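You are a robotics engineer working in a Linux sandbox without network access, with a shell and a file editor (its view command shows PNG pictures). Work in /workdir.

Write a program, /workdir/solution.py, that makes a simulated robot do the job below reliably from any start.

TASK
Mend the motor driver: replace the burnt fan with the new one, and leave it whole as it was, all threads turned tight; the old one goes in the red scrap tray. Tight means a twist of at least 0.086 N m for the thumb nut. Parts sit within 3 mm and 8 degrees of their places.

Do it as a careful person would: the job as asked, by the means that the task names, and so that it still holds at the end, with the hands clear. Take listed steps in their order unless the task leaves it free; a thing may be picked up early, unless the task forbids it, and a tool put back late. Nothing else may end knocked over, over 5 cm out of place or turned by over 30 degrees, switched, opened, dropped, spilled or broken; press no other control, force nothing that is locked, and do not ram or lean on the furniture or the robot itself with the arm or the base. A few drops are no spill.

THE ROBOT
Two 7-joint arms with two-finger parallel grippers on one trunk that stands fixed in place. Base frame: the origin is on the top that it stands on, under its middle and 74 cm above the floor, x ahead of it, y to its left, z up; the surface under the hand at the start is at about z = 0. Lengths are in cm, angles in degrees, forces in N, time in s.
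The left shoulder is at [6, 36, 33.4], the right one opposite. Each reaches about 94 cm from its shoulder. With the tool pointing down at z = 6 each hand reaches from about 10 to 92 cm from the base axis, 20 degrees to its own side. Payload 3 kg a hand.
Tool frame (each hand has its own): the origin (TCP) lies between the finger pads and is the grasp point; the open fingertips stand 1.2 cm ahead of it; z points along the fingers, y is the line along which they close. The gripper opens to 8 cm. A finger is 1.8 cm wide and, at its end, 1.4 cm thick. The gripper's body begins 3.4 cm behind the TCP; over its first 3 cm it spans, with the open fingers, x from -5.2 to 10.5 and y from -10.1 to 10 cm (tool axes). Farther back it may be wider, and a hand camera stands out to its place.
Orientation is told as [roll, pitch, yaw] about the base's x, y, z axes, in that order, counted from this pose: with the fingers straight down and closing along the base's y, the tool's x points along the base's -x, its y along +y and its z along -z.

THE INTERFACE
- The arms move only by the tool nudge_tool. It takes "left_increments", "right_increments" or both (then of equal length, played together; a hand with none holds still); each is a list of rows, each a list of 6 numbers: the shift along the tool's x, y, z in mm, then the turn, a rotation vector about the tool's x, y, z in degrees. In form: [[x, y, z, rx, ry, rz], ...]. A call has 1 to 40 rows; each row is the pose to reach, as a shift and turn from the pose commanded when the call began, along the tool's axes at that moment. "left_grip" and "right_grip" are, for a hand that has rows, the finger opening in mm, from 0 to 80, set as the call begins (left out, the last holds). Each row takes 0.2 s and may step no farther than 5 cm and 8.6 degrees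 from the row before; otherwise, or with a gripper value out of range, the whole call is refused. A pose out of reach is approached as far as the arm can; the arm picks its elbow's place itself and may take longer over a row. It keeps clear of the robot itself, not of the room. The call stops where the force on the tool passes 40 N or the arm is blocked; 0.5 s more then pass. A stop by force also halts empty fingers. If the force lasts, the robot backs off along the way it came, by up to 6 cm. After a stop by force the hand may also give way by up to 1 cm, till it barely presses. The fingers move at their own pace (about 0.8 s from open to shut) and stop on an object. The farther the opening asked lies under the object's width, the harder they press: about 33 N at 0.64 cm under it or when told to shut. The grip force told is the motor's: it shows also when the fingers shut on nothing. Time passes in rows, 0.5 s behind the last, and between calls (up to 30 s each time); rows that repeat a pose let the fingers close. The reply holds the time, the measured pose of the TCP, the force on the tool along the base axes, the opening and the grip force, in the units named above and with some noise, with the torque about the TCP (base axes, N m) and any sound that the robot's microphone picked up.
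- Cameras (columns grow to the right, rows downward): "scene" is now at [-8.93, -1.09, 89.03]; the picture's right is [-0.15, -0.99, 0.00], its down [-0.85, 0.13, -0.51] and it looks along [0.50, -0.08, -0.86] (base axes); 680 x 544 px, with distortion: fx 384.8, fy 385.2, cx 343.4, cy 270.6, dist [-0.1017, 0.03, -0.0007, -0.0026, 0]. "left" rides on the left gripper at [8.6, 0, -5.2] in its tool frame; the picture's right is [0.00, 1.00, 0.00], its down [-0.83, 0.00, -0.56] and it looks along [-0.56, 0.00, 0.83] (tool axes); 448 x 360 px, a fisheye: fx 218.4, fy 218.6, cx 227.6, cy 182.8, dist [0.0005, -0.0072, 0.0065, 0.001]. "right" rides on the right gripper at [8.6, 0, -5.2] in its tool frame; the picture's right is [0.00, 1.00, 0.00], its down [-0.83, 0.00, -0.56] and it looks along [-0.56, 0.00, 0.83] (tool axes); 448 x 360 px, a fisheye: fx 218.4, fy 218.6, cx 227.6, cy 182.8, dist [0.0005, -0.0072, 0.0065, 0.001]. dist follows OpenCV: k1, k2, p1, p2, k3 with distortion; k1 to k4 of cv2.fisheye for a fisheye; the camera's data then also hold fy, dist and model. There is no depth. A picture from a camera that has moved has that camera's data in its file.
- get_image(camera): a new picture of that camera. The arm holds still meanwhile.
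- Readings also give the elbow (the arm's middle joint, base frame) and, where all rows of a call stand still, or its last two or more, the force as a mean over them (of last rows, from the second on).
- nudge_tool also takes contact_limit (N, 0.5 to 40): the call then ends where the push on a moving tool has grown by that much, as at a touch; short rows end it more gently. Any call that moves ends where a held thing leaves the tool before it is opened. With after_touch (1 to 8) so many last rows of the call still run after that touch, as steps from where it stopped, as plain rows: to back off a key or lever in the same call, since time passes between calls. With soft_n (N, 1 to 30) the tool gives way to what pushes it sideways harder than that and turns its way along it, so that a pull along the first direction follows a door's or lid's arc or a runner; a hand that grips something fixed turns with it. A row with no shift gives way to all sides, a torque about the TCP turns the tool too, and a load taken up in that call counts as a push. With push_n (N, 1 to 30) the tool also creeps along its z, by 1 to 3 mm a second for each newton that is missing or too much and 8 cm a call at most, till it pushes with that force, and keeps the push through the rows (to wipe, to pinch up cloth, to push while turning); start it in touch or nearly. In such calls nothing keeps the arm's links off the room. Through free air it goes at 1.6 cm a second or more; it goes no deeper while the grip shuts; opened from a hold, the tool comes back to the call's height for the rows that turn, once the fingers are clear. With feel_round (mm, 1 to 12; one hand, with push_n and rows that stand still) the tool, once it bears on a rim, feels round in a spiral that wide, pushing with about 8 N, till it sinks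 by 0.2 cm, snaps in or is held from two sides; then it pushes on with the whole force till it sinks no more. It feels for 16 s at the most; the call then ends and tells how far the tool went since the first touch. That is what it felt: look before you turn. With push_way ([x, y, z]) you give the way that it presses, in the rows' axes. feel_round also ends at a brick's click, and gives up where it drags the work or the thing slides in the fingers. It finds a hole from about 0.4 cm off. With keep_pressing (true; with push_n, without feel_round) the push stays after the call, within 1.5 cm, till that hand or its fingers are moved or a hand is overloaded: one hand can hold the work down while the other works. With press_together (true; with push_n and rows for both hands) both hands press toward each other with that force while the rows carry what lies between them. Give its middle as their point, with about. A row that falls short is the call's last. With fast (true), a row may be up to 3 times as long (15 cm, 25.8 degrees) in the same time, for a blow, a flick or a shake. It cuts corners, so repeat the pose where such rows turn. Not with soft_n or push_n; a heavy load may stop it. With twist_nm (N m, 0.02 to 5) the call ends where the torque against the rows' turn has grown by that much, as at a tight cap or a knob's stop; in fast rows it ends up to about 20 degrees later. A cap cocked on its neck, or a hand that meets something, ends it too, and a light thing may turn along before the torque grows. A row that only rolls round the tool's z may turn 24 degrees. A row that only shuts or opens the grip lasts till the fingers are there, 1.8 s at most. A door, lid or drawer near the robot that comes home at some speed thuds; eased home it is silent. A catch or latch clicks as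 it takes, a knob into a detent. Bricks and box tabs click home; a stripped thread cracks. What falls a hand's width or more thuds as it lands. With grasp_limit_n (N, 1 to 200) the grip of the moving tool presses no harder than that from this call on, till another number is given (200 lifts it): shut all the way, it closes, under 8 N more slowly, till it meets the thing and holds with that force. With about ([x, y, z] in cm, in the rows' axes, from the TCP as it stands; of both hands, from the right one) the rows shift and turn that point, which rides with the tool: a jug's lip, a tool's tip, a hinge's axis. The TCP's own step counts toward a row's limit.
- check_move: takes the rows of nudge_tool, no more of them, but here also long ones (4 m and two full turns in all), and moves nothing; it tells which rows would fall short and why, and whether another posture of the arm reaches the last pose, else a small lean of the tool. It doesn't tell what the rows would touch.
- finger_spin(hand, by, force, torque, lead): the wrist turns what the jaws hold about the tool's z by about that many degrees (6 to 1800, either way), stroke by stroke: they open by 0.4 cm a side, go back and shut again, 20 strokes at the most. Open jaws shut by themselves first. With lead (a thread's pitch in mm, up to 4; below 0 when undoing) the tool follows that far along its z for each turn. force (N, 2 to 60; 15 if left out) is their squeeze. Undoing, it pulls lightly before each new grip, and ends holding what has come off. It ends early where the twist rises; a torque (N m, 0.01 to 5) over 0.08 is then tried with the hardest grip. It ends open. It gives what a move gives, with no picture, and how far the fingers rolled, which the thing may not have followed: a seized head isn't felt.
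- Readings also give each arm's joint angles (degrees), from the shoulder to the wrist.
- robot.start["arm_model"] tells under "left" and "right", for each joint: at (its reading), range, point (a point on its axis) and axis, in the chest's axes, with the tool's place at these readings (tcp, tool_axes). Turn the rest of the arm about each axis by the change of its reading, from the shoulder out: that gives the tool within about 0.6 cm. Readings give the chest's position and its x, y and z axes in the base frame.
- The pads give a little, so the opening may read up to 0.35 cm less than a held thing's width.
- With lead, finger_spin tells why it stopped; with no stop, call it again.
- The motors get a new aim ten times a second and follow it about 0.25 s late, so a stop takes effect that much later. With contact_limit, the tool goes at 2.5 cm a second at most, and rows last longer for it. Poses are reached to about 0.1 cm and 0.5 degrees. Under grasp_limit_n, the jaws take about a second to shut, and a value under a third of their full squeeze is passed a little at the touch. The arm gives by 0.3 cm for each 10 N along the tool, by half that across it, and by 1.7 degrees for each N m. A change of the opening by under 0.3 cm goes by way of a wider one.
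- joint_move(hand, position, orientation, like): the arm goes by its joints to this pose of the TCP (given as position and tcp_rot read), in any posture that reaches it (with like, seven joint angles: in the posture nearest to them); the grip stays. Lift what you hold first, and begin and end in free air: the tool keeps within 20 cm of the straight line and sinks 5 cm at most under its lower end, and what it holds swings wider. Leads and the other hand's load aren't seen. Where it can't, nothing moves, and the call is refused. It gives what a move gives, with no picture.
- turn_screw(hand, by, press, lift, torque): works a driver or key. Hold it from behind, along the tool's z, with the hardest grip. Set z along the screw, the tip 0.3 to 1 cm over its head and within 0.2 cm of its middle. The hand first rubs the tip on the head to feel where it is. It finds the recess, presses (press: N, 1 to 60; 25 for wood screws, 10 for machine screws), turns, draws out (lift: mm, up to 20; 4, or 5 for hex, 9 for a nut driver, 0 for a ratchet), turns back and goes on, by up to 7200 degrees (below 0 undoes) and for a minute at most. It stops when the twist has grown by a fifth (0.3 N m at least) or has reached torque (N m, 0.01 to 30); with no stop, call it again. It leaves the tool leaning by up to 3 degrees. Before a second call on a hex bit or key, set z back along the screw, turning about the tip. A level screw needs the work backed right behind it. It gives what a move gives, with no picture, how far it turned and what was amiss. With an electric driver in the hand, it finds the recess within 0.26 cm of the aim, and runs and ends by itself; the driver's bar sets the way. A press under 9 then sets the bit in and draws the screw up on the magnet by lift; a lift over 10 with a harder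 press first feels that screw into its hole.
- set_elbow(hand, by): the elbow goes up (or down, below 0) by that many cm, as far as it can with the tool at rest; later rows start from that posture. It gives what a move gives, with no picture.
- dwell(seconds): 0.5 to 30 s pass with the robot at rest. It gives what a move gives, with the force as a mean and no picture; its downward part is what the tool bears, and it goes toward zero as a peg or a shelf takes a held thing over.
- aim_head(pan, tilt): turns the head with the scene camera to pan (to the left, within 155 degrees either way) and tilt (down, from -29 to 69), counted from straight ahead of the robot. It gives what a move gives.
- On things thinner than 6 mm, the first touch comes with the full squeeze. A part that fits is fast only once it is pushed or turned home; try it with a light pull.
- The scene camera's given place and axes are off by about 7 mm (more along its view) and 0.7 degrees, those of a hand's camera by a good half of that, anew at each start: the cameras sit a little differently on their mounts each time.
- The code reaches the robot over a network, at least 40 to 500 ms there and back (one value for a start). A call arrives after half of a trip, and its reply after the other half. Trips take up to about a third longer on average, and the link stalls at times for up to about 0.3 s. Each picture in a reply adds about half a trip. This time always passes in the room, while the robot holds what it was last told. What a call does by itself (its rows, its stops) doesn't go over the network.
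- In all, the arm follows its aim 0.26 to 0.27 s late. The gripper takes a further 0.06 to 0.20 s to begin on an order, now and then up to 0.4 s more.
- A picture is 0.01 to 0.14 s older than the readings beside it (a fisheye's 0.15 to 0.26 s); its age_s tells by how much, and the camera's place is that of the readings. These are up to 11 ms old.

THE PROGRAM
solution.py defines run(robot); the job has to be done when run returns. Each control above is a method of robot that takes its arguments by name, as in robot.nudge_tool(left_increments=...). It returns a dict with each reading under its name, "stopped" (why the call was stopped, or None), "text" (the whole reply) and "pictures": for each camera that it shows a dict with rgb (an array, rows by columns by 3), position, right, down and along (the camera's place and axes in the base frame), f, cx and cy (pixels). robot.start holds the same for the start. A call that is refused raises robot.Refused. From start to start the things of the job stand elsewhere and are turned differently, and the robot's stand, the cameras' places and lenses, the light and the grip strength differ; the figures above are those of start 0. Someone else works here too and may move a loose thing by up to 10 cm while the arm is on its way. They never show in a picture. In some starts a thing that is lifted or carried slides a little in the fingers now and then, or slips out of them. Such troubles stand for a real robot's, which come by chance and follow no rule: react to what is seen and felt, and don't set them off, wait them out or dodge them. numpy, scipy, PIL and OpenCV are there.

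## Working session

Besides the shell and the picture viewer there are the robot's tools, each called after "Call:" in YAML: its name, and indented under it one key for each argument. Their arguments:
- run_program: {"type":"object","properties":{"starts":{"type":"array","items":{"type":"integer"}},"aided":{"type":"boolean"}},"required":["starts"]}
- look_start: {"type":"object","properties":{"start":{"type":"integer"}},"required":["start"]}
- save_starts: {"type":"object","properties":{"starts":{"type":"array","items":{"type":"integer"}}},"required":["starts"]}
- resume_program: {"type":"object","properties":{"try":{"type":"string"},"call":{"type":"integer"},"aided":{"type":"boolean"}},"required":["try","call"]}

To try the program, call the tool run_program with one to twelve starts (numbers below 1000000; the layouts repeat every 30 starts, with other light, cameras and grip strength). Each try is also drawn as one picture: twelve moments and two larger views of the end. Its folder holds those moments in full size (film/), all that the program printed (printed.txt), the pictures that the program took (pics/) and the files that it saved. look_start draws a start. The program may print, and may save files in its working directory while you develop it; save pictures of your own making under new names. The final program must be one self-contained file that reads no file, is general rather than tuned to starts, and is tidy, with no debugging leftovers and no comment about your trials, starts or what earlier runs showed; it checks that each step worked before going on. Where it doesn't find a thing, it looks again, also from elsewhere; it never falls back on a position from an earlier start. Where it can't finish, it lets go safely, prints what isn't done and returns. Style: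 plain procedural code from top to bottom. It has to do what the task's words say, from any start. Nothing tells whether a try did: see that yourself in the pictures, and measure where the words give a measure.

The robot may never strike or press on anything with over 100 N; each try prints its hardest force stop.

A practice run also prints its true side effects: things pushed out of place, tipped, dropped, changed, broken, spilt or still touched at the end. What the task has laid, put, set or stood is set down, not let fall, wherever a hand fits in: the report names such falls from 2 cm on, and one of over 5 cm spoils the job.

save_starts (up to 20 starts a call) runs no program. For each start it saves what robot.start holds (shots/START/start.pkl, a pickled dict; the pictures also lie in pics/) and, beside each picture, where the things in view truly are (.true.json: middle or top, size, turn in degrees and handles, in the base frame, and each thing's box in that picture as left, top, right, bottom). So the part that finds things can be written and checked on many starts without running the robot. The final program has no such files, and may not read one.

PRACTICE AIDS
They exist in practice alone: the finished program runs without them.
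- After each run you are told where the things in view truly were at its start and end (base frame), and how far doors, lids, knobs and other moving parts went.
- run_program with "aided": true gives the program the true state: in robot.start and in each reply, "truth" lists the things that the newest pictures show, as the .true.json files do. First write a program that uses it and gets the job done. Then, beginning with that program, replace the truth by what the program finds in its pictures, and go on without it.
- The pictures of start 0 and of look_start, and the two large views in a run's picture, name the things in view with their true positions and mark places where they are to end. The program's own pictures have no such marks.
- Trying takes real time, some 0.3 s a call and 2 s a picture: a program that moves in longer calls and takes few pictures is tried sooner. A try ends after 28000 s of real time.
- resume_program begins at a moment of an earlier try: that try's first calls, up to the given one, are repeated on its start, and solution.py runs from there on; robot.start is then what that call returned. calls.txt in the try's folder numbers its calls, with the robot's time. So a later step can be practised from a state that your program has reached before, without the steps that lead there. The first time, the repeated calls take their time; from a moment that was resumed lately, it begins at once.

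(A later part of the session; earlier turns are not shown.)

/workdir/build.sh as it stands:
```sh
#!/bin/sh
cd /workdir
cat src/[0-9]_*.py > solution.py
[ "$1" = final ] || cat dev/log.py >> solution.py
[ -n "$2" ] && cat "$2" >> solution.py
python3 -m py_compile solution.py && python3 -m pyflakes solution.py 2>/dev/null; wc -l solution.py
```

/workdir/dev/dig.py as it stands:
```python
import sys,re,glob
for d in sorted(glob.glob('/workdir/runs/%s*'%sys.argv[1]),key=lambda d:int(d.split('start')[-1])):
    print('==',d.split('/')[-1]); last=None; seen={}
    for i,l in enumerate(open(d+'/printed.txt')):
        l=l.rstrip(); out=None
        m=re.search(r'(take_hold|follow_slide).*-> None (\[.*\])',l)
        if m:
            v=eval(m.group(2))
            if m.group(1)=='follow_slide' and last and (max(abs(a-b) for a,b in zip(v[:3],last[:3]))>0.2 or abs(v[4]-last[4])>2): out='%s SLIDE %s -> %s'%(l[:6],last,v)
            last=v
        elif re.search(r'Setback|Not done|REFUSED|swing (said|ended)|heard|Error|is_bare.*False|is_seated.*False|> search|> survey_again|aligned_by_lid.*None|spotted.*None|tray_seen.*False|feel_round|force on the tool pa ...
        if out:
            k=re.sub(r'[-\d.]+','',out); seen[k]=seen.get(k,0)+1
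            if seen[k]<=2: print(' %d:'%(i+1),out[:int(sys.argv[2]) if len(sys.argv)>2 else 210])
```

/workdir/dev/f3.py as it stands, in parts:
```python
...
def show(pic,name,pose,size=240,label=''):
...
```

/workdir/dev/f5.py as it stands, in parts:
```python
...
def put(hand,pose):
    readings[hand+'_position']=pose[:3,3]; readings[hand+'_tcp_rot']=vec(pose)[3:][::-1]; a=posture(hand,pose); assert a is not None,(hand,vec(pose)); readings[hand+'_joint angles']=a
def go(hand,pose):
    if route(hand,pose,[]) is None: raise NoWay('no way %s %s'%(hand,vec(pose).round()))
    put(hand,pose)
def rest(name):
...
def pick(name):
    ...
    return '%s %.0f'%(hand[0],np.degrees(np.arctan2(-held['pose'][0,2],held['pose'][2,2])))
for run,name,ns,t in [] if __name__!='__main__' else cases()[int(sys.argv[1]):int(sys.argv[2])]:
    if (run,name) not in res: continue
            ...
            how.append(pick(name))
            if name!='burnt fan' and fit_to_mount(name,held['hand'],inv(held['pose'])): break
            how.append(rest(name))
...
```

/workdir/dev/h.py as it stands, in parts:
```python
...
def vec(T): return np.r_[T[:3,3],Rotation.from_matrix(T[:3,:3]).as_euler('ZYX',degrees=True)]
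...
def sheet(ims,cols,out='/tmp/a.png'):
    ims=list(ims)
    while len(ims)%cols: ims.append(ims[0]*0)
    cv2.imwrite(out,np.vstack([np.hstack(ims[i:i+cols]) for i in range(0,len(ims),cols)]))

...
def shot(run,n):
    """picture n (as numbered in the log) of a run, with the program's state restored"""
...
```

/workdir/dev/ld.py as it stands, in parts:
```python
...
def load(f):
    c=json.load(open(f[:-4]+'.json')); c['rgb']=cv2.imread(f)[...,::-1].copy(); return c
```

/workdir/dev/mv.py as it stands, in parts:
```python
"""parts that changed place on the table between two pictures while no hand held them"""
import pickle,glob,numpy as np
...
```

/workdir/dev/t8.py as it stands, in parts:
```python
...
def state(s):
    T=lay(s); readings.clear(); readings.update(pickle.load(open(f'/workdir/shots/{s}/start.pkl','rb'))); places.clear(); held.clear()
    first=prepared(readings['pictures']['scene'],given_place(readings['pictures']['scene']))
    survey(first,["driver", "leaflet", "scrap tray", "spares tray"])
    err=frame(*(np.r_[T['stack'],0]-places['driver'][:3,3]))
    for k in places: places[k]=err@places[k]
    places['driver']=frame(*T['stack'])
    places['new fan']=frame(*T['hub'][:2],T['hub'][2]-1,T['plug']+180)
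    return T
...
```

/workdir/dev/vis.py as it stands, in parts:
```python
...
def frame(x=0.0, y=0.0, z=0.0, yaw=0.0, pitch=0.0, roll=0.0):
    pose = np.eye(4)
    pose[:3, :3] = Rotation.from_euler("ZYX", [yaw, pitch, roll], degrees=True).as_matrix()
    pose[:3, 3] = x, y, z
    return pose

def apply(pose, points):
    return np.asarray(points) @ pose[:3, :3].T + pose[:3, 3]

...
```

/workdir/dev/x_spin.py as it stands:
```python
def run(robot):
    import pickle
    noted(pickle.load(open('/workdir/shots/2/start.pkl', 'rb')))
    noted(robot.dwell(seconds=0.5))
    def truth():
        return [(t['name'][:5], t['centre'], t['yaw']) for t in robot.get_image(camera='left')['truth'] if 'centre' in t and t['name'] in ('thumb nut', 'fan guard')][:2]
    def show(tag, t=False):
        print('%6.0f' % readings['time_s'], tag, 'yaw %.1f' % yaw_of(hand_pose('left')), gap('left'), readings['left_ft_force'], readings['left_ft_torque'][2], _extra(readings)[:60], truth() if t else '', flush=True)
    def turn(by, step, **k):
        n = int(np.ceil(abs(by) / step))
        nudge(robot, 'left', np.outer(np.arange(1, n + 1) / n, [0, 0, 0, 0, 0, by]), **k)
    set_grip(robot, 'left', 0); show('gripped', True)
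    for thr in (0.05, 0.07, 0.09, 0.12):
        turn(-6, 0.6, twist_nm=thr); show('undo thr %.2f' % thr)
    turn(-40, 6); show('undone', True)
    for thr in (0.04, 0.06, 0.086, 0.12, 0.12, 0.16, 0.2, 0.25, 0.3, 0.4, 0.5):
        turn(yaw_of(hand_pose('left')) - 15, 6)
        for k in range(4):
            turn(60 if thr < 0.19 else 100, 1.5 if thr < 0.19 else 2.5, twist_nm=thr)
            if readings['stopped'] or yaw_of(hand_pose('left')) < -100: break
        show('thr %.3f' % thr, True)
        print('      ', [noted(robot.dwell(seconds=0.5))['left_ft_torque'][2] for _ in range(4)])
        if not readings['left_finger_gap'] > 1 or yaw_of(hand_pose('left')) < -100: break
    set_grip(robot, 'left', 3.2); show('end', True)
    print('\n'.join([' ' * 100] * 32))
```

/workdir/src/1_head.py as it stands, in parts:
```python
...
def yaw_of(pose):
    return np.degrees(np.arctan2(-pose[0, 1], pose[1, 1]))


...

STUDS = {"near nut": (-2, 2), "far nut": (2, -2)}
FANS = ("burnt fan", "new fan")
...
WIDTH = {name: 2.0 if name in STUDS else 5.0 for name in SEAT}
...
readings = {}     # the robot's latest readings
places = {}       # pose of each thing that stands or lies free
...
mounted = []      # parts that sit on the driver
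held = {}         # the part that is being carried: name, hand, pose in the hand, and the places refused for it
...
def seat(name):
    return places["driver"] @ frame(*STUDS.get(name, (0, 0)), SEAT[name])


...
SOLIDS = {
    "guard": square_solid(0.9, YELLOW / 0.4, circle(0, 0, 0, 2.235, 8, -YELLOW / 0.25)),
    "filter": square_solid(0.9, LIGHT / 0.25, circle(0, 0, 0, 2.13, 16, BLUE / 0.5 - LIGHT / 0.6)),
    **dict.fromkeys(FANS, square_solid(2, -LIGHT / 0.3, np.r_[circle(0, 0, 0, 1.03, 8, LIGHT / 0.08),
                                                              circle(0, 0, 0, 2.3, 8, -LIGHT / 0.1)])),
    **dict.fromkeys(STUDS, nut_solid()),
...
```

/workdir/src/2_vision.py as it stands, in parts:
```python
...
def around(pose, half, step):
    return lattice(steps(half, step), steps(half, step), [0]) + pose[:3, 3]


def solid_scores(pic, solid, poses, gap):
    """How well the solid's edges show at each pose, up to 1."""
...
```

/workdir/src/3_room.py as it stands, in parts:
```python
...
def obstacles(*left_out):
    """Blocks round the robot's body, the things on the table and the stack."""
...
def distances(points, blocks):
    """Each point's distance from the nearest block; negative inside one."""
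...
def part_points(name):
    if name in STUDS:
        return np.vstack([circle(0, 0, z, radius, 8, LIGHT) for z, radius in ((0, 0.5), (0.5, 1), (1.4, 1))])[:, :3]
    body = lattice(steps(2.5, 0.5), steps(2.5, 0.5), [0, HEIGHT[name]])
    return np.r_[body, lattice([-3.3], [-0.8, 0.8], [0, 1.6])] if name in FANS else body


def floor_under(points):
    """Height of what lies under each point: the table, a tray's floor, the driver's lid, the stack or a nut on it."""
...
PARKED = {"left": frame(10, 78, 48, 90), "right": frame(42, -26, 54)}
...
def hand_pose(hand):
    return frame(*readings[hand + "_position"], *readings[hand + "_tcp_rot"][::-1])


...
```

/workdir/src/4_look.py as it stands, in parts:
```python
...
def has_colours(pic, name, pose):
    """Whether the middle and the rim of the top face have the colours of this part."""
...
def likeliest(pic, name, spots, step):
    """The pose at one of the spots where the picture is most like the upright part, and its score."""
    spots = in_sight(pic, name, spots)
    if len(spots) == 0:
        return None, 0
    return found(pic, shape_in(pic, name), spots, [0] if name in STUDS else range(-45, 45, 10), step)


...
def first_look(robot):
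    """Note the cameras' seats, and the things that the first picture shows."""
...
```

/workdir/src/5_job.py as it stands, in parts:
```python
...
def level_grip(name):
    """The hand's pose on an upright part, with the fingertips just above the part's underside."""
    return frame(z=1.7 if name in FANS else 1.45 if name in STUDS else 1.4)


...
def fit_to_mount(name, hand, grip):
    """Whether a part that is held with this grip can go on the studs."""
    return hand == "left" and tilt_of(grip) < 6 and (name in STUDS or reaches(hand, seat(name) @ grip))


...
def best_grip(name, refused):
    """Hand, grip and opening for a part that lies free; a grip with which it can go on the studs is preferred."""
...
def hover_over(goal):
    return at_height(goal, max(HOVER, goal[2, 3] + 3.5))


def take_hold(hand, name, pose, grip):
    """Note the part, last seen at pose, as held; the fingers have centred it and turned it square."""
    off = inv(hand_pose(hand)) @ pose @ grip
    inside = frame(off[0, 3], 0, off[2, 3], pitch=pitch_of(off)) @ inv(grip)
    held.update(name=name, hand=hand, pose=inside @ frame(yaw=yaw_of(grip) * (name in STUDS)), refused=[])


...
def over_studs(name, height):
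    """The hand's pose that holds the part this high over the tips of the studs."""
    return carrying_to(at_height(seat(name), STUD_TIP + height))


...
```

```bash
cd /workdir/dev && cat > m0.py <<'EOF'
"""planning only: the nominal job; keeps the state before each pick"""
from f5 import *
import copy
def job(s):
    st=pickle.load(open(f'/workdir/shots/{s}/start.pkl','rb')); readings.clear(); readings.update(st); places.clear(); held.clear()
    mounted[:]=["burnt fan","filter","guard",*STUDS]
    class Rb: start=st
    first_look(Rb); T=lay(s); readings.pop('pictures'); out=[]; how=[]
    err=frame(*(T['stack']-places['driver'][:2,3]))
    for k in places: places[k]=err@places[k]
    places['new fan']=frame(*T['hub'][:2],T['hub'][2]-1,T['plug']+180)
    put('right',PARKED['right'])
    for name in ("near nut","far nut","guard","filter","burnt fan"):
        g=level_grip(name); put('left',seat(name)@g); take_hold('left',name,seat(name),g); readings['left_finger_gap']=WIDTH[name]; put('left',hover_over(hand_pose('left'))); mounted.remove(name)
        how.append(rest(name))
    for name in ("new fan","filter","guard","far nut","near nut"):
        for _ in range(6):
            out.append((s,name,copy.deepcopy((dict(places),list(mounted),dict(readings)))))
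            how.append(pick(name))
            if fit_to_mount(name,held['hand'],inv(held['pose'])): break
            how.append(rest(name))
        go('left',over_studs(name,1.85)); held.clear(); mounted.append(name)
    print(s,' > '.join(how).replace(' t0','').replace(' -0',' 0'),flush=True)
    return out
if __name__=='__main__':
    from multiprocessing import Pool
    with Pool(2) as p: r=p.map(job,range(30),1)
    pickle.dump(sum(r,[]),open(sys.argv[1],'wb'))
EOF
cat > m1.py <<'EOF'
"""planning only: a loose part is moved before it is picked"""
from f5 import *
def restore(state):
    p,m,r=state; places.clear(); places.update(p); mounted[:]=m; readings.clear(); readings.update(r); held.clear()
def moved(name,rng):
    for _ in range(200):
        a,d=rng.uniform(0,2*np.pi),rng.uniform(2,10); p=places[name]
        q=frame(p[0,3]+d*np.cos(a),p[1,3]+d*np.sin(a),0,yaw_of(p)+rng.uniform(-20,20)); q[2,3]=floor_under(q[None,:3,3])[0]
        pts=apply(q,part_points(name))
        if q[2,3]<0.5 and distances(pts,obstacles(name)).min()>(0.8 if q[2,3]==0 else 0.2) and q[0,3]>-3: return q
def case(a):
    i,k=a; s,name,state=S[i]; restore(state); q=moved(name,np.random.default_rng(1000*i+k))
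    if q is None: return None
    places[name]=q; t0=time.process_time()
    try: best_grip(name,[]); ok=True
    except Setback: ok=False
    if not ok: print(s,name,vec(q).round(1)[:4],'cpu %.0f'%(time.process_time()-t0),flush=True)
    return i,q,ok
if __name__=='__main__':
    S=pickle.load(open(sys.argv[1],'rb'))
    from multiprocessing import Pool
    with Pool(2) as p: r=[x for x in p.map(case,[(i,k) for i in range(len(S)) for k in range(12 if 'fan' in S[i][1] else 5)],4) if x]
    pickle.dump(r,open(sys.argv[2],'wb'))
    for n in ("new fan","filter","guard","far nut","near nut"):
        v=[ok for i,q,ok in r if S[i][1]==n]; print(n,len(v),'fail %.1f%%'%(100-100*np.mean(v)))
EOF
mkdir -p mc; nohup sh -c 'OMP_NUM_THREADS=1 python3 m0.py mc/states0.pkl > mc/m0.txt 2>&1; OMP_NUM_THREADS=1 python3 m1.py mc/states0.pkl mc/moved0.pkl > mc/m1.txt 2>&1' >/dev/null 2>&1 &
sleep 60; cat mc/m0.txt | cut -c1-200; cd /workdir; ./build.sh dev
```

```text
1 put(22,2) > put(40,-6) > put(44,8) > put(22,-8) > put(28,-24) > r 0 > put(32,16) > l 0 > l 0 > l 0 > l 0 > l 0
0 put(16,-4) > put(26,-14) > put(16,4) > put(16,-12) > put(26,-29) > l 15 > put(28,14) > l 0 > l 0 > l 0 > l 0 > l 0
2 put(22,-8) > put(40,-16) > put(22,-18) > put(20,0) > put(33,-31) > l 0 > l 0 > l 0 > l 0 > l 0
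3 put(36,-2) > put(36,16) > put(16,6) > put(40,-8) > put(25,-13) > l 0 > l 0 > l 0 > l 0 > l 0
4 put(30,8) > put(30,-6) > put(34,-12) > put(16,-10) > put(24,-20) > l 0 > l 0 > l 0 > l 0 > l 0
5 put(22,6) > put(40,12) > put(40,-2) > put(28,-4) > put(27,-19) > l 0 > l 0 > l 0 > l 0 > l 0
6 put(36,-12) > put(18,-10) > put(16,-2) > put(36,10) > put(24,-22) > r 0 > put(36,-18) > l 0 > l 0 > l 0 > l 0 > l 0
7 put(24,-8) > put(28,-8) > put(16,6) > put(16,-4) > put(28,-22) > r 0 > put(34,22) > l 0 > l 0 > l 0 > l 0 > l 0
8 put(16,6) > put(28,-4) > put(36,22) > put(16,-2) > put(24,-14) > r -15 > put(44,32) > l 0 > l 0 > l 0 > l 0 > l 0
9 put(22,6) > put(40,-2) > put(32,-4) > put(20,-2) > put(36,-22) > l 0 > l 0 > l 0 > l 0 > l 0
1721 solution.py
```

Call:
run_program:
  starts: [101,119,118,102,218,233,234,239,221]
  aided: true

```text
start 101: the program ran to its end; ended at 1343 s after 500 calls; force stops 0; side effects: none; picture: runs/033_start101/film.png
truly, at the start (base frame, cm): new fan middle [9.3, 20.4, 1.0], turned 49.0 degrees; dust filter middle [27.1, -3.7, 7.4], turned -90.0 degrees; fan guard middle [27.1, -3.7, 8.3], turned -90.0 degrees; thumb nut middle [25.1, -1.7, 9.5], turned -90.0 degrees; thumb nut middle [29.1, -5.7, 9.5], turned -90.0 degrees; burnt fan middle [26.7, -3.7, 6.0], turned -90.0 degrees; red scrap tray top [23.5, -22.0, 0.4], turned -62.0 degrees; motor driver leaflet middle [49.9, 5.5, 13.3], turned -73.0 degrees; motor driver middle [26.0, -1.2, 4.8], turned -90.0 degrees; spares tray middle [26.0, 22.8, 0.7], turned -90.0 degrees; scrap tray middle [23.5, -22.0, 1.5], turned -62.0 degrees
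truly, at the end (base frame, cm): new fan middle [26.7, -3.6, 6.0], turned -90.0 degrees; dust filter middle [27.1, -3.6, 7.4], turned -90.0 degrees; fan guard middle [27.1, -3.6, 8.3], turned -90.0 degrees; thumb nut middle [25.1, -1.6, 9.5], turned 66.0 degrees; thumb nut middle [29.1, -5.6, 9.5], turned 52.0 degrees; burnt fan middle [23.0, -22.0, 1.4], turned -92.0 degrees; red scrap tray top [23.5, -22.0, 0.4], turned -62.0 degrees
truly, parts that move: new fan rotor turns from 0 (shut) to 360 (open) degrees: -0 at the start, -21.9 to -0 on the way, -21.9 at the end; burnt fan rotor turns from 0 (shut) to 360 (open) degrees: 0 at the start, 0 to 0 on the way, 0 at the end

start 119: the program ran to its end; ended at 1381 s after 505 calls; force stops 0; side effects: none; picture: runs/033_start119/film.png
truly, at the start (base frame, cm): new fan middle [16.4, 21.4, 1.0], turned 68.0 degrees; dust filter middle [32.1, 6.3, 7.4], turned -90.0 degrees; fan guard middle [32.1, 6.3, 8.3], turned -90.0 degrees; thumb nut middle [30.1, 8.3, 9.5], turned -90.0 degrees; thumb nut middle [34.1, 4.3, 9.5], turned -90.0 degrees; burnt fan middle [31.7, 6.3, 6.0], turned -90.0 degrees; red scrap tray top [30.9, -19.3, 0.4], turned -86.0 degrees; motor driver leaflet middle [54.1, -5.9, 13.3], turned -97.0 degrees; scrap tray middle [30.9, -19.3, 1.5], turned -86.0 degrees; spares tray middle [26.6, 33.5, 0.7], turned -90.0 degrees; motor driver middle [31.0, 8.8, 4.8], turned -90.0 degrees
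truly, at the end (base frame, cm): new fan middle [31.7, 6.3, 6.0], turned -90.0 degrees; dust filter middle [32.1, 6.3, 7.4], turned -90.0 degrees; fan guard middle [32.1, 6.3, 8.3], turned -90.0 degrees; thumb nut middle [30.1, 8.4, 9.5], turned 63.0 degrees; thumb nut middle [34.1, 4.3, 9.5], turned 60.0 degrees; burnt fan middle [30.2, -19.3, 1.4], turned -86.0 degrees; red scrap tray top [30.9, -19.3, 0.4], turned -86.0 degrees
truly, parts that move: new fan rotor turns from 0 (shut) to 360 (open) degrees: -0 at the start, -0 to 8.7 on the way, 8.6 at the end; burnt fan rotor turns from 0 (shut) to 360 (open) degrees: 0 at the start, 0 to 0 on the way, 0 at the end

start 118: the program ran to its end; ended at 1223 s after 506 calls; force stops 0; side effects: none; picture: runs/033_start118/film.png
truly, at the start (base frame, cm): new fan middle [20.8, 23.5, 1.0], turned -105.0 degrees; dust filter middle [27.1, 6.3, 7.4], turned -90.0 degrees; fan guard middle [27.1, 6.3, 8.3], turned -90.0 degrees; thumb nut middle [25.1, 8.3, 9.5], turned -90.0 degrees; thumb nut middle [29.1, 4.3, 9.5], turned -90.0 degrees; burnt fan middle [26.7, 6.3, 6.0], turned -90.0 degrees; red scrap tray top [24.8, -23.0, 0.4], turned -94.0 degrees; motor driver leaflet middle [51.5, 8.6, 13.3], turned -72.0 degrees; new fan rotor middle [21.2, 23.4, 1.0], turned to -0.0 degrees (shut 0.0, open 360.0); motor driver middle [26.0, 8.8, 4.8], turned -90.0 degrees; spares tray middle [19.8, 36.8, 0.7], turned -92.0 degrees
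truly, at the end (base frame, cm): new fan middle [26.8, 6.4, 6.0], turned -90.0 degrees; dust filter middle [27.2, 6.4, 7.4], turned -90.0 degrees; fan guard middle [27.2, 6.4, 8.3], turned -90.0 degrees; thumb nut middle [25.1, 8.4, 9.5], turned -107.0 degrees; thumb nut middle [29.1, 4.4, 9.5], turned 65.0 degrees; burnt fan middle [24.2, -23.0, 1.4], turned -94.0 degrees; red scrap tray top [24.8, -23.0, 0.4], turned -94.0 degrees
truly, parts that move: new fan rotor turns from 0 (shut) to 360 (open) degrees: -0 at the start, -3.4 to -0 on the way, -3.4 at the end; burnt fan rotor turns from 0 (shut) to 360 (open) degrees: -0 at the start, -0 to -0 on the way, -0 at the end

start 102: the program ran to its end; ended at 1298 s after 490 calls; force stops 0; side effects: none; picture: runs/033_start102/film.png
truly, at the start (base frame, cm): new fan middle [30.7, 24.0, 1.0], turned 9.0 degrees; dust filter middle [22.1, 6.3, 7.4], turned -90.0 degrees; fan guard middle [22.1, 6.3, 8.3], turned -90.0 degrees; thumb nut middle [20.1, 8.3, 9.5], turned -90.0 degrees; thumb nut middle [24.1, 4.3, 9.5], turned -90.0 degrees; burnt fan middle [21.7, 6.3, 6.0], turned -90.0 degrees; red scrap tray top [21.9, -23.0, 0.4], turned -57.0 degrees; motor driver leaflet middle [48.9, 9.6, 13.3], turned -100.0 degrees; new fan rotor middle [30.6, 24.4, 1.0], turned to -0.0 degrees (shut 0.0, open 360.0); scrap tray middle [21.9, -23.0, 1.5], turned -57.0 degrees
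truly, at the end (base frame, cm): new fan middle [21.8, 6.3, 6.0], turned -90.0 degrees; dust filter middle [22.2, 6.3, 7.4], turned -90.0 degrees; fan guard middle [22.2, 6.4, 8.3], turned -90.0 degrees; thumb nut middle [20.1, 8.4, 9.5], turned 59.0 degrees; thumb nut middle [24.1, 4.4, 9.5], turned 58.0 degrees; burnt fan middle [22.2, -22.7, 1.4], turned 153.0 degrees; red scrap tray top [21.9, -23.0, 0.4], turned -57.0 degrees
truly, parts that move: new fan rotor turns from 0 (shut) to 360 (open) degrees: -0 at the start, -7.1 to 5.7 on the way, 5.7 at the end; burnt fan rotor turns from 0 (shut) to 360 (open) degrees: 0 at the start, 0 to 0 on the way, 0 at the end

start 218: the program ran to its end; ended at 1245 s after 508 calls; force stops 0; side effects: none; picture: runs/033_start218/film.png
truly, at the start (base frame, cm): new fan middle [12.1, 23.3, 1.0], turned -167.0 degrees; dust filter middle [27.1, 6.3, 7.4], turned -90.0 degrees; fan guard middle [27.1, 6.3, 8.3], turned -90.0 degrees; thumb nut middle [25.1, 8.3, 9.5], turned -90.0 degrees; thumb nut middle [29.1, 4.3, 9.5], turned -90.0 degrees; burnt fan middle [26.7, 6.3, 6.0], turned -90.0 degrees; red scrap tray top [23.9, -13.4, 0.4], turned -107.0 degrees; motor driver leaflet middle [48.7, -3.8, 13.3], turned -92.0 degrees; spares tray middle [29.7, 35.1, 0.7], turned -79.0 degrees; scrap tray middle [23.9, -13.4, 1.5], turned -107.0 degrees; motor driver middle [26.0, 8.8, 4.8], turned -90.0 degrees
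truly, at the end (base frame, cm): new fan middle [26.9, 6.4, 6.0], turned -89.0 degrees; dust filter middle [27.3, 6.4, 7.4], turned -89.0 degrees; fan guard middle [27.3, 6.4, 8.3], turned -89.0 degrees; thumb nut middle [25.2, 8.4, 9.5], turned 58.0 degrees; thumb nut middle [29.3, 4.5, 9.5], turned 61.0 degrees; burnt fan middle [23.6, -13.4, 1.4], turned -77.0 degrees; red scrap tray top [23.9, -13.4, 0.4], turned -107.0 degrees
truly, parts that move: new fan rotor turns from 0 (shut) to 360 (open) degrees: -0 at the start, -10.5 to 6.9 on the way, -10.3 at the end; burnt fan rotor turns from 0 (shut) to 360 (open) degrees: 0 at the start, 0 to 0 on the way, 0 at the end

start 233: the program ran to its end; ended at 1214 s after 524 calls; force stops 0; side effects: none; picture: runs/033_start233/film.png
truly, at the start (base frame, cm): new fan middle [18.1, 13.0, 1.0], turned -82.0 degrees; dust filter middle [32.1, 1.3, 7.4], turned -90.0 degrees; fan guard middle [32.1, 1.3, 8.3], turned -90.0 degrees; thumb nut middle [30.1, 3.3, 9.5], turned -90.0 degrees; thumb nut middle [34.1, -0.7, 9.5], turned -90.0 degrees; burnt fan middle [31.7, 1.3, 6.0], turned -90.0 degrees; red scrap tray top [30.7, -18.5, 0.4], turned -56.0 degrees; motor driver leaflet middle [54.4, -9.5, 13.3], turned -92.0 degrees; spares tray middle [31.0, 31.7, 0.7], turned -99.0 degrees; motor driver middle [31.0, 3.8, 4.8], turned -90.0 degrees; scrap tray middle [30.7, -18.5, 1.5], turned -56.0 degrees; new fan rotor middle [18.5, 13.1, 1.0], turned to -0.0 degrees (shut 0.0, open 360.0)
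truly, at the end (base frame, cm): new fan middle [31.7, 1.2, 6.0], turned -90.0 degrees; dust filter middle [32.2, 1.3, 7.4], turned -90.0 degrees; fan guard middle [32.2, 1.2, 8.3], turned -90.0 degrees; thumb nut middle [30.1, 3.3, 9.5], turned 64.0 degrees; thumb nut middle [34.1, -0.7, 9.5], turned 56.0 degrees; burnt fan middle [30.2, -18.6, 1.4], turned -86.0 degrees; red scrap tray top [30.7, -18.5, 0.4], turned -56.0 degrees
truly, parts that move: new fan rotor turns from 0 (shut) to 360 (open) degrees: -0 at the start, -1 to -0 on the way, -1 at the end; burnt fan rotor turns from 0 (shut) to 360 (open) degrees: 0 at the start, 0 to 0 on the way, 0 at the end

start 234: the program ran to its end; ended at 1634 s after 613 calls; force stops 0; side effects: driver fan burnt was dropped, not set down; picture: runs/033_start234/film.png
truly, at the start (base frame, cm): new fan middle [13.4, 17.4, 1.0], turned -89.0 degrees; dust filter middle [27.1, 6.3, 7.4], turned -90.0 degrees; fan guard middle [27.1, 6.3, 8.3], turned -90.0 degrees; thumb nut middle [25.1, 8.3, 9.5], turned -90.0 degrees; thumb nut middle [29.1, 4.3, 9.5], turned -90.0 degrees; burnt fan middle [26.7, 6.3, 6.0], turned -90.0 degrees; red scrap tray top [30.1, -21.8, 0.4], turned -87.0 degrees; motor driver leaflet middle [53.8, 11.1, 13.3], turned -82.0 degrees; scrap tray middle [30.1, -21.8, 1.5], turned -87.0 degrees; spares tray middle [24.4, 31.0, 0.7], turned -85.0 degrees
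truly, at the end (base frame, cm): new fan middle [26.9, 6.4, 6.0], turned -89.0 degrees; dust filter middle [27.3, 6.4, 7.4], turned -89.0 degrees; fan guard middle [27.3, 6.4, 8.3], turned -90.0 degrees; thumb nut middle [25.2, 8.4, 9.5], turned 63.0 degrees; thumb nut middle [29.3, 4.5, 9.5], turned 61.0 degrees; burnt fan middle [31.9, -18.5, 1.4], turned -84.0 degrees; red scrap tray top [30.1, -21.8, 0.4], turned -87.0 degrees
truly, parts that move: new fan rotor turns from 0 (shut) to 360 (open) degrees: -0 at the start, -2.5 to -0 on the way, -2.5 at the end; burnt fan rotor turns from 0 (shut) to 360 (open) degrees: 0 at the start, 0 to 0 on the way, 0 at the end

start 239: the program ran to its end; ended at 1320 s after 521 calls; force stops 0; side effects: none; picture: runs/033_start239/film.png
truly, at the start (base frame, cm): new fan middle [16.4, 21.4, 1.0], turned 68.0 degrees; dust filter middle [32.1, 6.3, 7.4], turned -90.0 degrees; fan guard middle [32.1, 6.3, 8.3], turned -90.0 degrees; thumb nut middle [30.1, 8.3, 9.5], turned -90.0 degrees; thumb nut middle [34.1, 4.3, 9.5], turned -90.0 degrees; burnt fan middle [31.7, 6.3, 6.0], turned -90.0 degrees; red scrap tray top [30.9, -19.3, 0.4], turned -86.0 degrees; motor driver leaflet middle [54.1, -5.9, 13.3], turned -97.0 degrees; spares tray middle [26.6, 33.5, 0.7], turned -90.0 degrees
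truly, at the end (base frame, cm): new fan middle [31.7, 6.4, 6.0], turned -90.0 degrees; dust filter middle [32.2, 6.4, 7.4], turned -90.0 degrees; fan guard middle [32.2, 6.4, 8.3], turned -90.0 degrees; thumb nut middle [30.1, 8.4, 9.5], turned 62.0 degrees; thumb nut middle [34.1, 4.4, 9.5], turned 59.0 degrees; burnt fan middle [30.6, -19.4, 1.4], turned -86.0 degrees; red scrap tray top [30.9, -19.3, 0.4], turned -86.0 degrees
truly, parts that move: new fan rotor turns from 0 (shut) to 360 (open) degrees: -0 at the start, -19 to -0 on the way, -19 at the end; burnt fan rotor turns from 0 (shut) to 360 (open) degrees: 0 at the start, 0 to 0 on the way, 0 at the end

start 221: the program ran to its end; ended at 1376 s after 566 calls; force stops 0; side effects: none; picture: runs/033_start221/film.png
truly, at the start (base frame, cm): new fan middle [9.3, 20.4, 1.0], turned 49.0 degrees; dust filter middle [27.1, -3.7, 7.4], turned -90.0 degrees; fan guard middle [27.1, -3.7, 8.3], turned -90.0 degrees; thumb nut middle [25.1, -1.7, 9.5], turned -90.0 degrees; thumb nut middle [29.1, -5.7, 9.5], turned -90.0 degrees; burnt fan middle [26.7, -3.7, 6.0], turned -90.0 degrees; red scrap tray top [23.5, -22.0, 0.4], turned -62.0 degrees; motor driver leaflet middle [49.9, 5.5, 13.3], turned -73.0 degrees; spares tray middle [26.0, 22.8, 0.7], turned -90.0 degrees; motor driver middle [26.0, -1.2, 4.8], turned -90.0 degrees
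truly, at the end (base frame, cm): new fan middle [26.8, -3.5, 6.0], turned -90.0 degrees; dust filter middle [27.2, -3.6, 7.4], turned -90.0 degrees; fan guard middle [27.2, -3.6, 8.3], turned -90.0 degrees; thumb nut middle [25.1, -1.5, 9.5], turned 42.0 degrees; thumb nut middle [29.1, -5.5, 9.5], turned 41.0 degrees; burnt fan middle [23.0, -22.0, 1.4], turned -92.0 degrees; red scrap tray top [23.5, -22.0, 0.4], turned -62.0 degrees
truly, parts that move: new fan rotor turns from 0 (shut) to 360 (open) degrees: -0 at the start, -17.9 to -0 on the way, -17.9 at the end; burnt fan rotor turns from 0 (shut) to 360 (open) degrees: 0 at the start, 0 to 0 on the way, 0 at the end
```

```bash
cd /workdir; python3 dev/dig.py 033 170 | head -90; tail -5 dev/mc/m1.txt
```

```text
== 033_start101
 375:  949 press 3 5 feel_round=3 -> 9.23 at [29.02,-5.63,10.64,-0.2,0.4,0.5] j3 2 gap 1.94 F[-8.0, 2.2, 4.8] T0.01 the left tool went since the first touch: [-0.03, 0.07, 0.0]
== 033_start102
 266: Setback: the new fan doesn't go down on the studs.
 270:    734 SLIDE [-0.06, -0.02, -1.67, -180.0, 0.1, 0.0] -> [-0.01, -0.02, -2.09, -180.0, 0.1, -0.0]
== 033_start118
 158:    513 SLIDE [-0.03, 0.0, -1.33, 0.0, 0.0, 0.0] -> [-0.01, -0.01, -1.87, -0.0, 0.0, 0.0]
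== 033_start119
== 033_start218
== 033_start221
 101:    460 SLIDE [-0.0, 0.0, -1.45, 0.0, 0.0, 0.0] -> [-0.04, -0.01, -2.24, -0.0, -0.0, -0.0]
 313: Setback: the filter has been moved.
 317:  760 > search filter
 327:  778 is_seated pic filter -> False
 328:  778 is_seated pic filter -> False
== 033_start233
== 033_start234
 185:  611 swing ended the burnt fan has slipped out of the fingers at [30.84,-19.3,13.37,3.1,0.8,0.5] j3 3 gap 5.62 F[-0.3, 0.5, 0.1] T-0.03 goal [30.44,-22.44,13.0,3.31,0.1,-
 188: Setback: the burnt fan has slipped out of the fingers.
 189:  611 > search burnt fan
 199:  631 is_seated pic burnt fan -> False
 200:  631 is_seated pic burnt fan -> False
 555: Setback: the near nut has been moved.
 559:  1355 > search near nut
 569:  1379 is_seated pic near nut -> False
 570:  1379 is_seated pic near nut -> False
== 033_start239
 191:    620 SLIDE [-0.02, 0.0, -1.64, 0.0, -0.1, 0.0] -> [-0.15, -0.0, -2.08, -0.0, -0.1, -0.0]
 247:    710 SLIDE [0.09, 0.0, -1.7, 0.0, -0.0, 0.0] -> [-0.17, 0.03, -2.54, 0.0, -0.0, -0.0]
new fan 564 fail 0.7%
filter 150 fail 2.7%
guard 150 fail 4.0%
far nut 150 fail 5.3%
near nut 150 fail 1.3%
```

```bash
cd /workdir && sed -n '176,215p' runs/033_start234/printed.txt | cut -c1-210; cat dev/mc/m1.txt | head -30; sed -n '248,282p' runs/033_start102/printed.txt | cut -c1-220
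```

```text
   595  glide left [27.16,6.35,9.0,0.3,-0.0,0.0] -> True at [27.2,6.4,8.95,0.5,0.0,0.4] j3 5 gap 6.21 F[0.1, -0.3, -0.1] T0.02 
   597  settle left [27.16,6.35,9.0,0.3,-0.0,0.0] -> None at [27.19,6.33,9.16,0.5,0.1,-0.1] j3 6 gap 6.21 F[0.2, -0.5, 1.0] T-0.01 
   600  glide left [27.16,6.35,6.7,0.3,-0.0,0.0] 0.30 4 -> True at [27.14,6.28,6.69,0.0,0.1,-0.1] j3 5 gap 6.21 F[0.7, 0.6, -0.7] T-0.01 
   601  set_grip left 0 -> None at [27.14,6.3,6.7,0.0,0.1,-0.1] j3 5 gap 4.92 F[-0.2, -0.1, 0.0] T-0.02 
   601  take_hold left burnt fan [27.16,6.35,5.0,0.3,-0.0,0.0] [0.0,0.0,1.7,0.0,0.0,0.0] -> None [0.03,0.0,-1.7,0.0,-0.1,0.0]
   606  glide left [27.14,6.3,12.8,0.0,0.1,-0.1] 0.30 12 -> True at [27.1,6.41,12.78,0.0,0.1,-0.1] j3 6 gap 4.88 F[0.5, -1.0, 0.1] T-0.02 
   606  > put_down 
   606   resting_place burnt fan -> [30.46,-22.44,0.4,3.31,-0.0,-0.0] 
   611   set_grip left 5.60 -> None at [30.84,-19.3,13.37,3.1,0.8,0.5] j3 3 gap 5.62 F[-0.3, 0.5, 0.1] T-0.03 
   611   swing ended the burnt fan has slipped out of the fingers at [30.84,-19.3,13.37,3.1,0.8,0.5] j3 3 gap 5.62 F[-0.3, 0.5, 0.1] T-0.03  goal [30.44,-22.44,13.0,3.31,0.1,-0.0]
   611   ! travelled left [30.44,-22.44,13.0,3.31,0.1,-0.0] the burnt fan has slipped out of the fingers
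   611   ! put_down  the burnt fan has slipped out of the fingers
Setback: the burnt fan has slipped out of the fingers.
   611  > search burnt fan
   611   > examine burnt fan 11
   612    travelled left [32.2,-19.39,14.0,0.0,0.0,0.0] -> True at [32.23,-19.4,14.01,0.0,0.1,0.2] j3 1 gap 5.62 F[0.6, 0.2, 0.1] T-0.03 
   613    picture 25 left burnt fan (31.9, -18.5, 1.4) y-84.0 t0
   619    travelled left [29.2,-19.39,14.0,180.0,0.0,0.0] -> True at [29.22,-19.43,13.98,180.0,0.1,-0.1] j3 3 gap 5.62 F[-0.3, 0.1, 0.9] T-0.02 
   620    picture 26 left 
   623    travelled left [30.7,-17.89,14.0,90.0,0.0,0.0] -> True at [30.66,-17.89,13.98,89.9,0.1,-0.2] j3 25 gap 5.62 F[0.0, 0.1, -0.4] T0.0 
   624    picture 27 left 
   630    travelled left [30.7,-20.89,14.0,-90.0,0.0,0.0] -> True at [30.7,-20.89,14.04,-90.0,0.0,0.0] j3 -2 gap 5.62 F[0.1, -0.2, 0.3] T0.01 
   631    picture 28 left 
   631    is_seated pic burnt fan -> False 
   631    is_seated pic burnt fan -> False 
   631    is_seated pic burnt fan -> False 
   631    is_seated pic burnt fan -> False 
   631    fallen_pose (pic pic pic pic) burnt fan 11 -> ([32.37,-18.45,0.48,-26.02,-0.46,1.54] 0.45) 
   631    fallen_pose (pic pic pic pic) burnt fan 1.50 -> ([32.42,-18.64,0.62,57.42,0.38,-4.37] 0.39) 
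   631    fallen_pose (pic pic pic pic) burnt fan 1.50 -> ([32.28,-18.52,2.43,-11.33,0.75,179.36] 0.41) 
   631   examine burnt fan 11 -> False 
   631   rise left 13.00 -> None at [30.71,-20.88,14.04,-90.1,0.0,0.0] j3 -2 gap 5.62 F[0.0, 0.2, -0.4] T0.0 
   631   route [[24, -16, 16, -90], [24, 0, 34, -90], [10, 78, 48, 90]] cpu 1.1 
   648   travelled left [10.0,78.0,48.0,90.0,0.0,0.0] -> True at [10.04,78.0,47.99,90.2,0.1,0.1] j3 -2 gap 5.62 F[0.2, 0.8, 0.0] T-0.02 
   650   picture 29 scene 
   650   likeliest pic burnt fan 0.35 -> ([56.91,-6.68,0.0,9.28,-0.0,-0.0] 0.68) 
   650   > examine burnt fan 4
   650    route None cpu 8.3 [-81.8, -24.8, -2.2, 122.3, -0.9, 82.5, 6.3]
   650    travelled left [58.41,-6.68,14.0,0.0,0.0,0.0] -> False at [10.01,77.99,47.99,90.0,0.1,-0.1] j3 -2 gap 5.62 F[0.2, -0.3, -0.7] T-0.02 
   650    route None cpu 5.6 [-81.8, -24.8, -2.2, 122.3, -0.9, 82.5, 6.3]
1 filter [22.2 -2.9  0.   2.6] cpu 0
2 far nut [ 40.3 -10.5   0.    5.9] cpu 1
2 far nut [38.5 -7.   0.  -0.9] cpu 0
3 filter [38.3 -6.1  0.  10.6] cpu 0
3 guard [7.6 5.1 0.  3.5] cpu 0
4 guard [25.9 -7.8  0.  16.3] cpu 0
5 guard [41.   6.8  0.   2.4] cpu 0
8 far nut [21.2 -8.1  0.4  2. ] cpu 3
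10 new fan [  46.2   21.     0.  -104.2] cpu 1
10 far nut [34.2 -4.6  0.   3. ] cpu 0
11 new fan [  0.5  21.9   0.  149.3] cpu 1
18 guard [ 24.7 -17.4   0.   90.4] cpu 0
19 guard [35.6 -5.9  0.  96.3] cpu 0
19 guard [37.7 -2.5  0.  94.2] cpu 0
20 filter [ 32.1 -22.9   0.    2. ] cpu 0
21 near nut [38.1 -3.2  0.  -7.5] cpu 1
21 near nut [ 36.9  -0.1   0.  -18.5] cpu 1
23 far nut [49.  -6.1  0.  12.8] cpu 3
25 new fan [ 36.5  10.4   0.  178.8] cpu 0
25 new fan [  36.4   10.5    0.  -172.6] cpu 0
25 far nut [41.5 -4.5  0.   3. ] cpu 1
26 filter [38.7 -8.4  0.  16.6] cpu 0
29 far nut [ 40.6   4.6   0.  -12.9] cpu 1
29 far nut [40.8  6.9  0.  -9.4] cpu 1
new fan 564 fail 0.7%
filter 150 fail 2.7%
guard 150 fail 4.0%
far nut 150 fail 5.3%
near nut 150 fail 1.3%
   685    picture 33 left 
   686    settle left [34.0,20.02,4.0,0.29,0.0,0.0] -> None at [34.01,20.01,3.97,0.5,0.1,-0.3] j3 1 gap 6.23 F[-0.6, 0.3, 0.5] T0.0 
   689    glide left [34.0,20.02,1.7,0.29,0.0,0.0] 0.30 4 -> True at [34.07,20.0,1.68,0.0,0.1,0.2] j3 -0 gap 6.23 F[-0.4, 0.0, 0.4] T-0.01 
   690    set_grip left 0 -> None at [34.07,20.0,1.69,0.0,0.1,0.2] j3 -0 gap 4.92 F[0.0, -0.7, 0.1] T0.01 
   690    take_hold left new fan [34.0,20.02,-0.0,-179.71,-0.0,-0.0] [0.0,0.0,1.7,180.0,0.0,0.0] -> None [-0.07,0.0,-1.69,-180.0,0.1,0.0]
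   696    glide left [34.07,20.0,13.0,0.0,0.1,0.2] touch=12 -> True at [33.95,20.0,12.99,0.0,0.1,0.2] j3 -2 gap 4.92 F[0.9, 0.0, 0.3] T0.02 
   700   travelled left [22.05,6.33,13.14,179.94,0.1,0.0] -> True at [22.0,6.34,13.11,-179.9,0.1,-0.1] j3 -3 gap 4.92 F[0.0, -0.9, 0.0] T-0.02 
   702   picture 34 left new fan (21.7, 6.3, 12.4) y-90.0 t0
   702   follow_slide pic -> None [-0.06,-0.02,-1.67,-180.0,0.1,0.0]
   704   settle left [22.06,6.3,11.52,179.94,0.1,0.0] -> None at [22.06,6.33,11.67,-179.9,0.1,-0.1] j3 -3 gap 4.92 F[0.2, 0.4, -0.1] T-0.03 
   709   press 22 4 -> 7.05 at [22.09,6.3,8.72,-179.9,0.1,-0.1] j3 -3 gap 4.90 F[0.2, 0.1, -0.6] T0.01 
   713   press 15 8 -> 5.41 at [22.09,6.26,7.08,-180.0,-0.2,0.0] j3 -1 gap 4.90 F[-0.9, 3.3, 8.7] T-0.04 
   717   press 15 8 -> 5.41 at [22.09,6.26,7.08,-179.9,-0.2,0.0] j3 -1 gap 4.90 F[0.1, 3.3, 8.7] T-0.09 
   722   glide left [22.09,6.26,13.0,-179.9,-0.2,0.0] 0.30 15 -> True at [22.11,6.27,12.69,-179.8,0.1,-0.1] j3 -2 gap 4.90 F[0.2, -0.6, -0.9] T-0.01 
   727   travelled left [26.72,9.32,13.0,-0.06,0.0,-0.0] -> True at [26.74,9.37,12.98,-0.2,-0.2,0.0] j3 5 gap 4.90 F[1.4, 0.7, -0.3] T0.05 
   728   picture 35 left new fan (27.1, 9.4, 12.0) y90.0 t0
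   728   aligned_by_lid pic [22.12,6.33,-0.0,-0.06,0.0,-0.0] -> [22.12,6.33,-0.0,-0.11,0.0,-0.0] 
   728   ! slip_over_studs new fan the new fan doesn't go down on the studs
Setback: the new fan doesn't go down on the studs.
   728  > slip_over_studs new fan
   733   travelled left [22.06,6.31,13.12,179.89,0.1,0.0] -> True at [22.05,6.3,13.1,-179.8,0.1,0.0] j3 -0 gap 4.90 F[-0.9, -0.9, -0.5] T-0.02 
   734   picture 36 left new fan (21.7, 6.3, 12.0) y-90.0 t1
   734   follow_slide pic -> None [-0.01,-0.02,-2.09,-180.0,0.1,-0.0]
   740   travelled left [26.73,9.32,13.0,-0.11,0.0,-0.0] -> True at [26.77,9.31,13.05,-0.3,-0.1,0.1] j3 2 gap 4.90 F[-0.3, -0.4, -0.5] T-0.02 
   741   picture 37 left new fan (27.1, 9.3, 12.0) y90.0 t0
   741   aligned_by_lid pic [22.12,6.33,-0.0,-0.11,0.0,-0.0] -> [22.14,6.32,-0.0,0.04,0.0,-0.0] 
   747   travelled left [22.13,6.3,13.54,-179.96,0.1,-0.0] -> True at [22.11,6.32,13.51,-179.9,0.2,-0.1] j3 -2 gap 4.90 F[0.1, 0.1, -1.0] T0.03 
   748   picture 38 left new fan (21.8, 6.3, 12.4) y-90.0 t1
   748   follow_slide pic -> None [-0.02,-0.02,-2.09,-180.0,0.1,-0.0]
   749   settle left [22.12,6.3,11.94,-179.96,0.1,-0.0] -> None at [22.13,6.29,11.93,-179.8,0.2,-0.1] j3 -2 gap 4.90 F[0.2, -0.1, -0.2] T0.01 
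   754   press 22 4 -> 7.09 at [22.07,6.28,9.18,-179.8,0.2,-0.1] j3 -2 gap 4.90 F[-0.2, 0.0, 0.0] T0.0 
   758   press 15 8 -> 4.99 at [22.08,6.25,7.08,-179.9,0.0,0.0] j3 -1 gap 4.90 F[-1.6, 1.7, 6.5] T-0.04 
   760  set_grip left 6.00 -> None at [22.09,6.26,7.08,-179.9,-0.1,0.0] j3 -1 gap 6.00 F[0.4, 0.2, 0.6] T0.01 
   763  rise left 13.00 -> None at [22.14,6.33,12.75,-179.9,-0.1,0.0] j3 -0 gap 6.00 F[0.8, 0.3, 0.8] T-0.04 
   768  travelled left [26.74,9.32,13.0,0.04,0.0,-0.0] -> True at [26.7,9.35,12.95,0.0,0.1,-0.1] j3 3 gap 6.00 F[-1.2, 0.4, -0.5] T-0.01 
```

```bash
cd /workdir && sed -n '215,420p' runs/033_start234/printed.txt | grep -v "route\|travelled\|is_seated\|rise" | cut -c1-150 | head -40; cd dev; cat > w1.py <<'EOF'
from f3 import *
pics=[shot('033_start234',n) for n in (25,26,27,28)]; name='burnt fan'
true=frame(32.3,-18.5,0.4,6)
for p in pics:
    q,v=likeliest(p,name,around(true,11,0.25),0.25); print(None if q is None else vec(q).round(2),round(v,2),q is not None and has_colours(p,name,q), solid_scores(p,SOLIDS[name],true[None],0.1))
sheet([show(p,name,true,300) for p in pics],4)
EOF
OMP_NUM_THREADS=1 python3 w1.py; cat x_probe2.py | head -40
```

```text
   650   examine burnt fan 4 -> False 
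   683   picture 30 scene 
   683   likeliest pic burnt fan 0.35 -> ([52.02,-6.53,0.0,2.94,-0.0,-0.0] 0.51) 
   683   > examine burnt fan 4
   683   examine burnt fan 4 -> False 
   716   picture 31 scene 
   716   likeliest pic burnt fan 0.35 -> ([35.87,13.79,0.0,5.01,-0.0,-0.0] 0.47) 
   716   > examine burnt fan 4
   727    picture 32 left 
   734    picture 33 left 
   742    picture 34 left 
   749    picture 35 left 
   749    fallen_pose (pic pic pic pic) burnt fan 4 -> ([33.17,9.73,6.36,100.16,63.45,-41.12] 0.26) 
   755    picture 36 left 
   762    picture 37 left 
   767    picture 38 left 
   772    picture 39 left 
   772    fallen_pose (pic pic pic pic) burnt fan 1.50 -> ([31.31,8.91,7.45,-69.72,47.31,112.92] 0.22) 
   772    fallen_pose (pic pic pic pic) burnt fan 1.50 -> ([30.8,9.16,7.18,-38.52,57.77,144.32] 0.23) 
   772   examine burnt fan 4 -> False 
   778   picture 40 scene 
   778   likeliest pic burnt fan 0.35 -> ([56.27,-2.88,0.0,2.55,-0.0,-0.0] 0.55) 
   778   > examine burnt fan 4
   778   examine burnt fan 4 -> False 
   812   picture 41 left 
   812   likeliest pic burnt fan 0.35 -> ([55.78,-14.57,-0.0,6.67,0.0,-0.0] 0.36) 
   817   picture 42 left 
   817   likeliest pic burnt fan 0.35 -> ([32.23,-18.49,0.4,5.93,0.0,0.0] 0.67) 
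   817   > examine burnt fan 4
   824    picture 43 left 
   831    picture 44 left 
   835    picture 45 left 
   842    picture 46 left 
   842    fallen_pose (pic pic pic pic) burnt fan 4 -> ([32.34,-18.59,0.42,-96.02,-0.3,0.71] 0.44) 
   842    fallen_pose (pic pic pic pic) burnt fan 1.50 -> ([32.38,-18.58,0.41,-0.69,0.57,-0.65] 0.43) 
   842    fallen_pose (pic pic pic pic) burnt fan 1.50 -> ([32.36,-18.59,2.43,-2.73,0.49,179.43] 0.44) 
   842    settled (pic pic pic pic) burnt fan [32.36,-18.59,2.43,-2.73,0.49,179.43] -> [32.35,-18.6,0.43,87.28,0.0,0.0] 
   842   examine burnt fan 4 -> True 
   842  > slip_over_studs new fan
   842   > pick_up new fan
[ 32.28 -18.45   0.4    5.88   0.     0.  ] 0.63 True [0.27828452]
[ 32.33 -18.48   0.4    5.83  -0.     0.  ] 0.68 True [0.43898897]
[ 32.31 -18.48   0.4    5.81   0.    -0.  ] 0.67 True [0.34043492]
[ 32.33 -18.46   0.4    5.84   0.     0.  ] 0.71 True [0.37471463]

def _run(robot):
    noted(robot.start); mounted[:] = ["burnt fan", "filter", "guard", *STUDS]
    first_look(robot)
    for hand in PARKED: rise(robot, hand, 38)
    park(robot, 'right')
    for goal in (frame(22.4, -28.9, 13, -141), frame(21, -27, 13, -21), frame(20.5, -30, 13, -90), frame(12, -10, 13, 0), frame(10, -9, 13, -20), frame(12, 0, 13, 180), frame(11.5, 4, 13, 180)):
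        print('-----')
        if travelled(robot, 'left', goal):
            settle(robot, 'left', goal)
            low = at_height(goal, 5)
            if can_glide(robot, 'left', low): glide(robot, 'left', low); rise(robot, 'left', 13)
        travelled(robot, 'left', frame(30, 3, 14))
```

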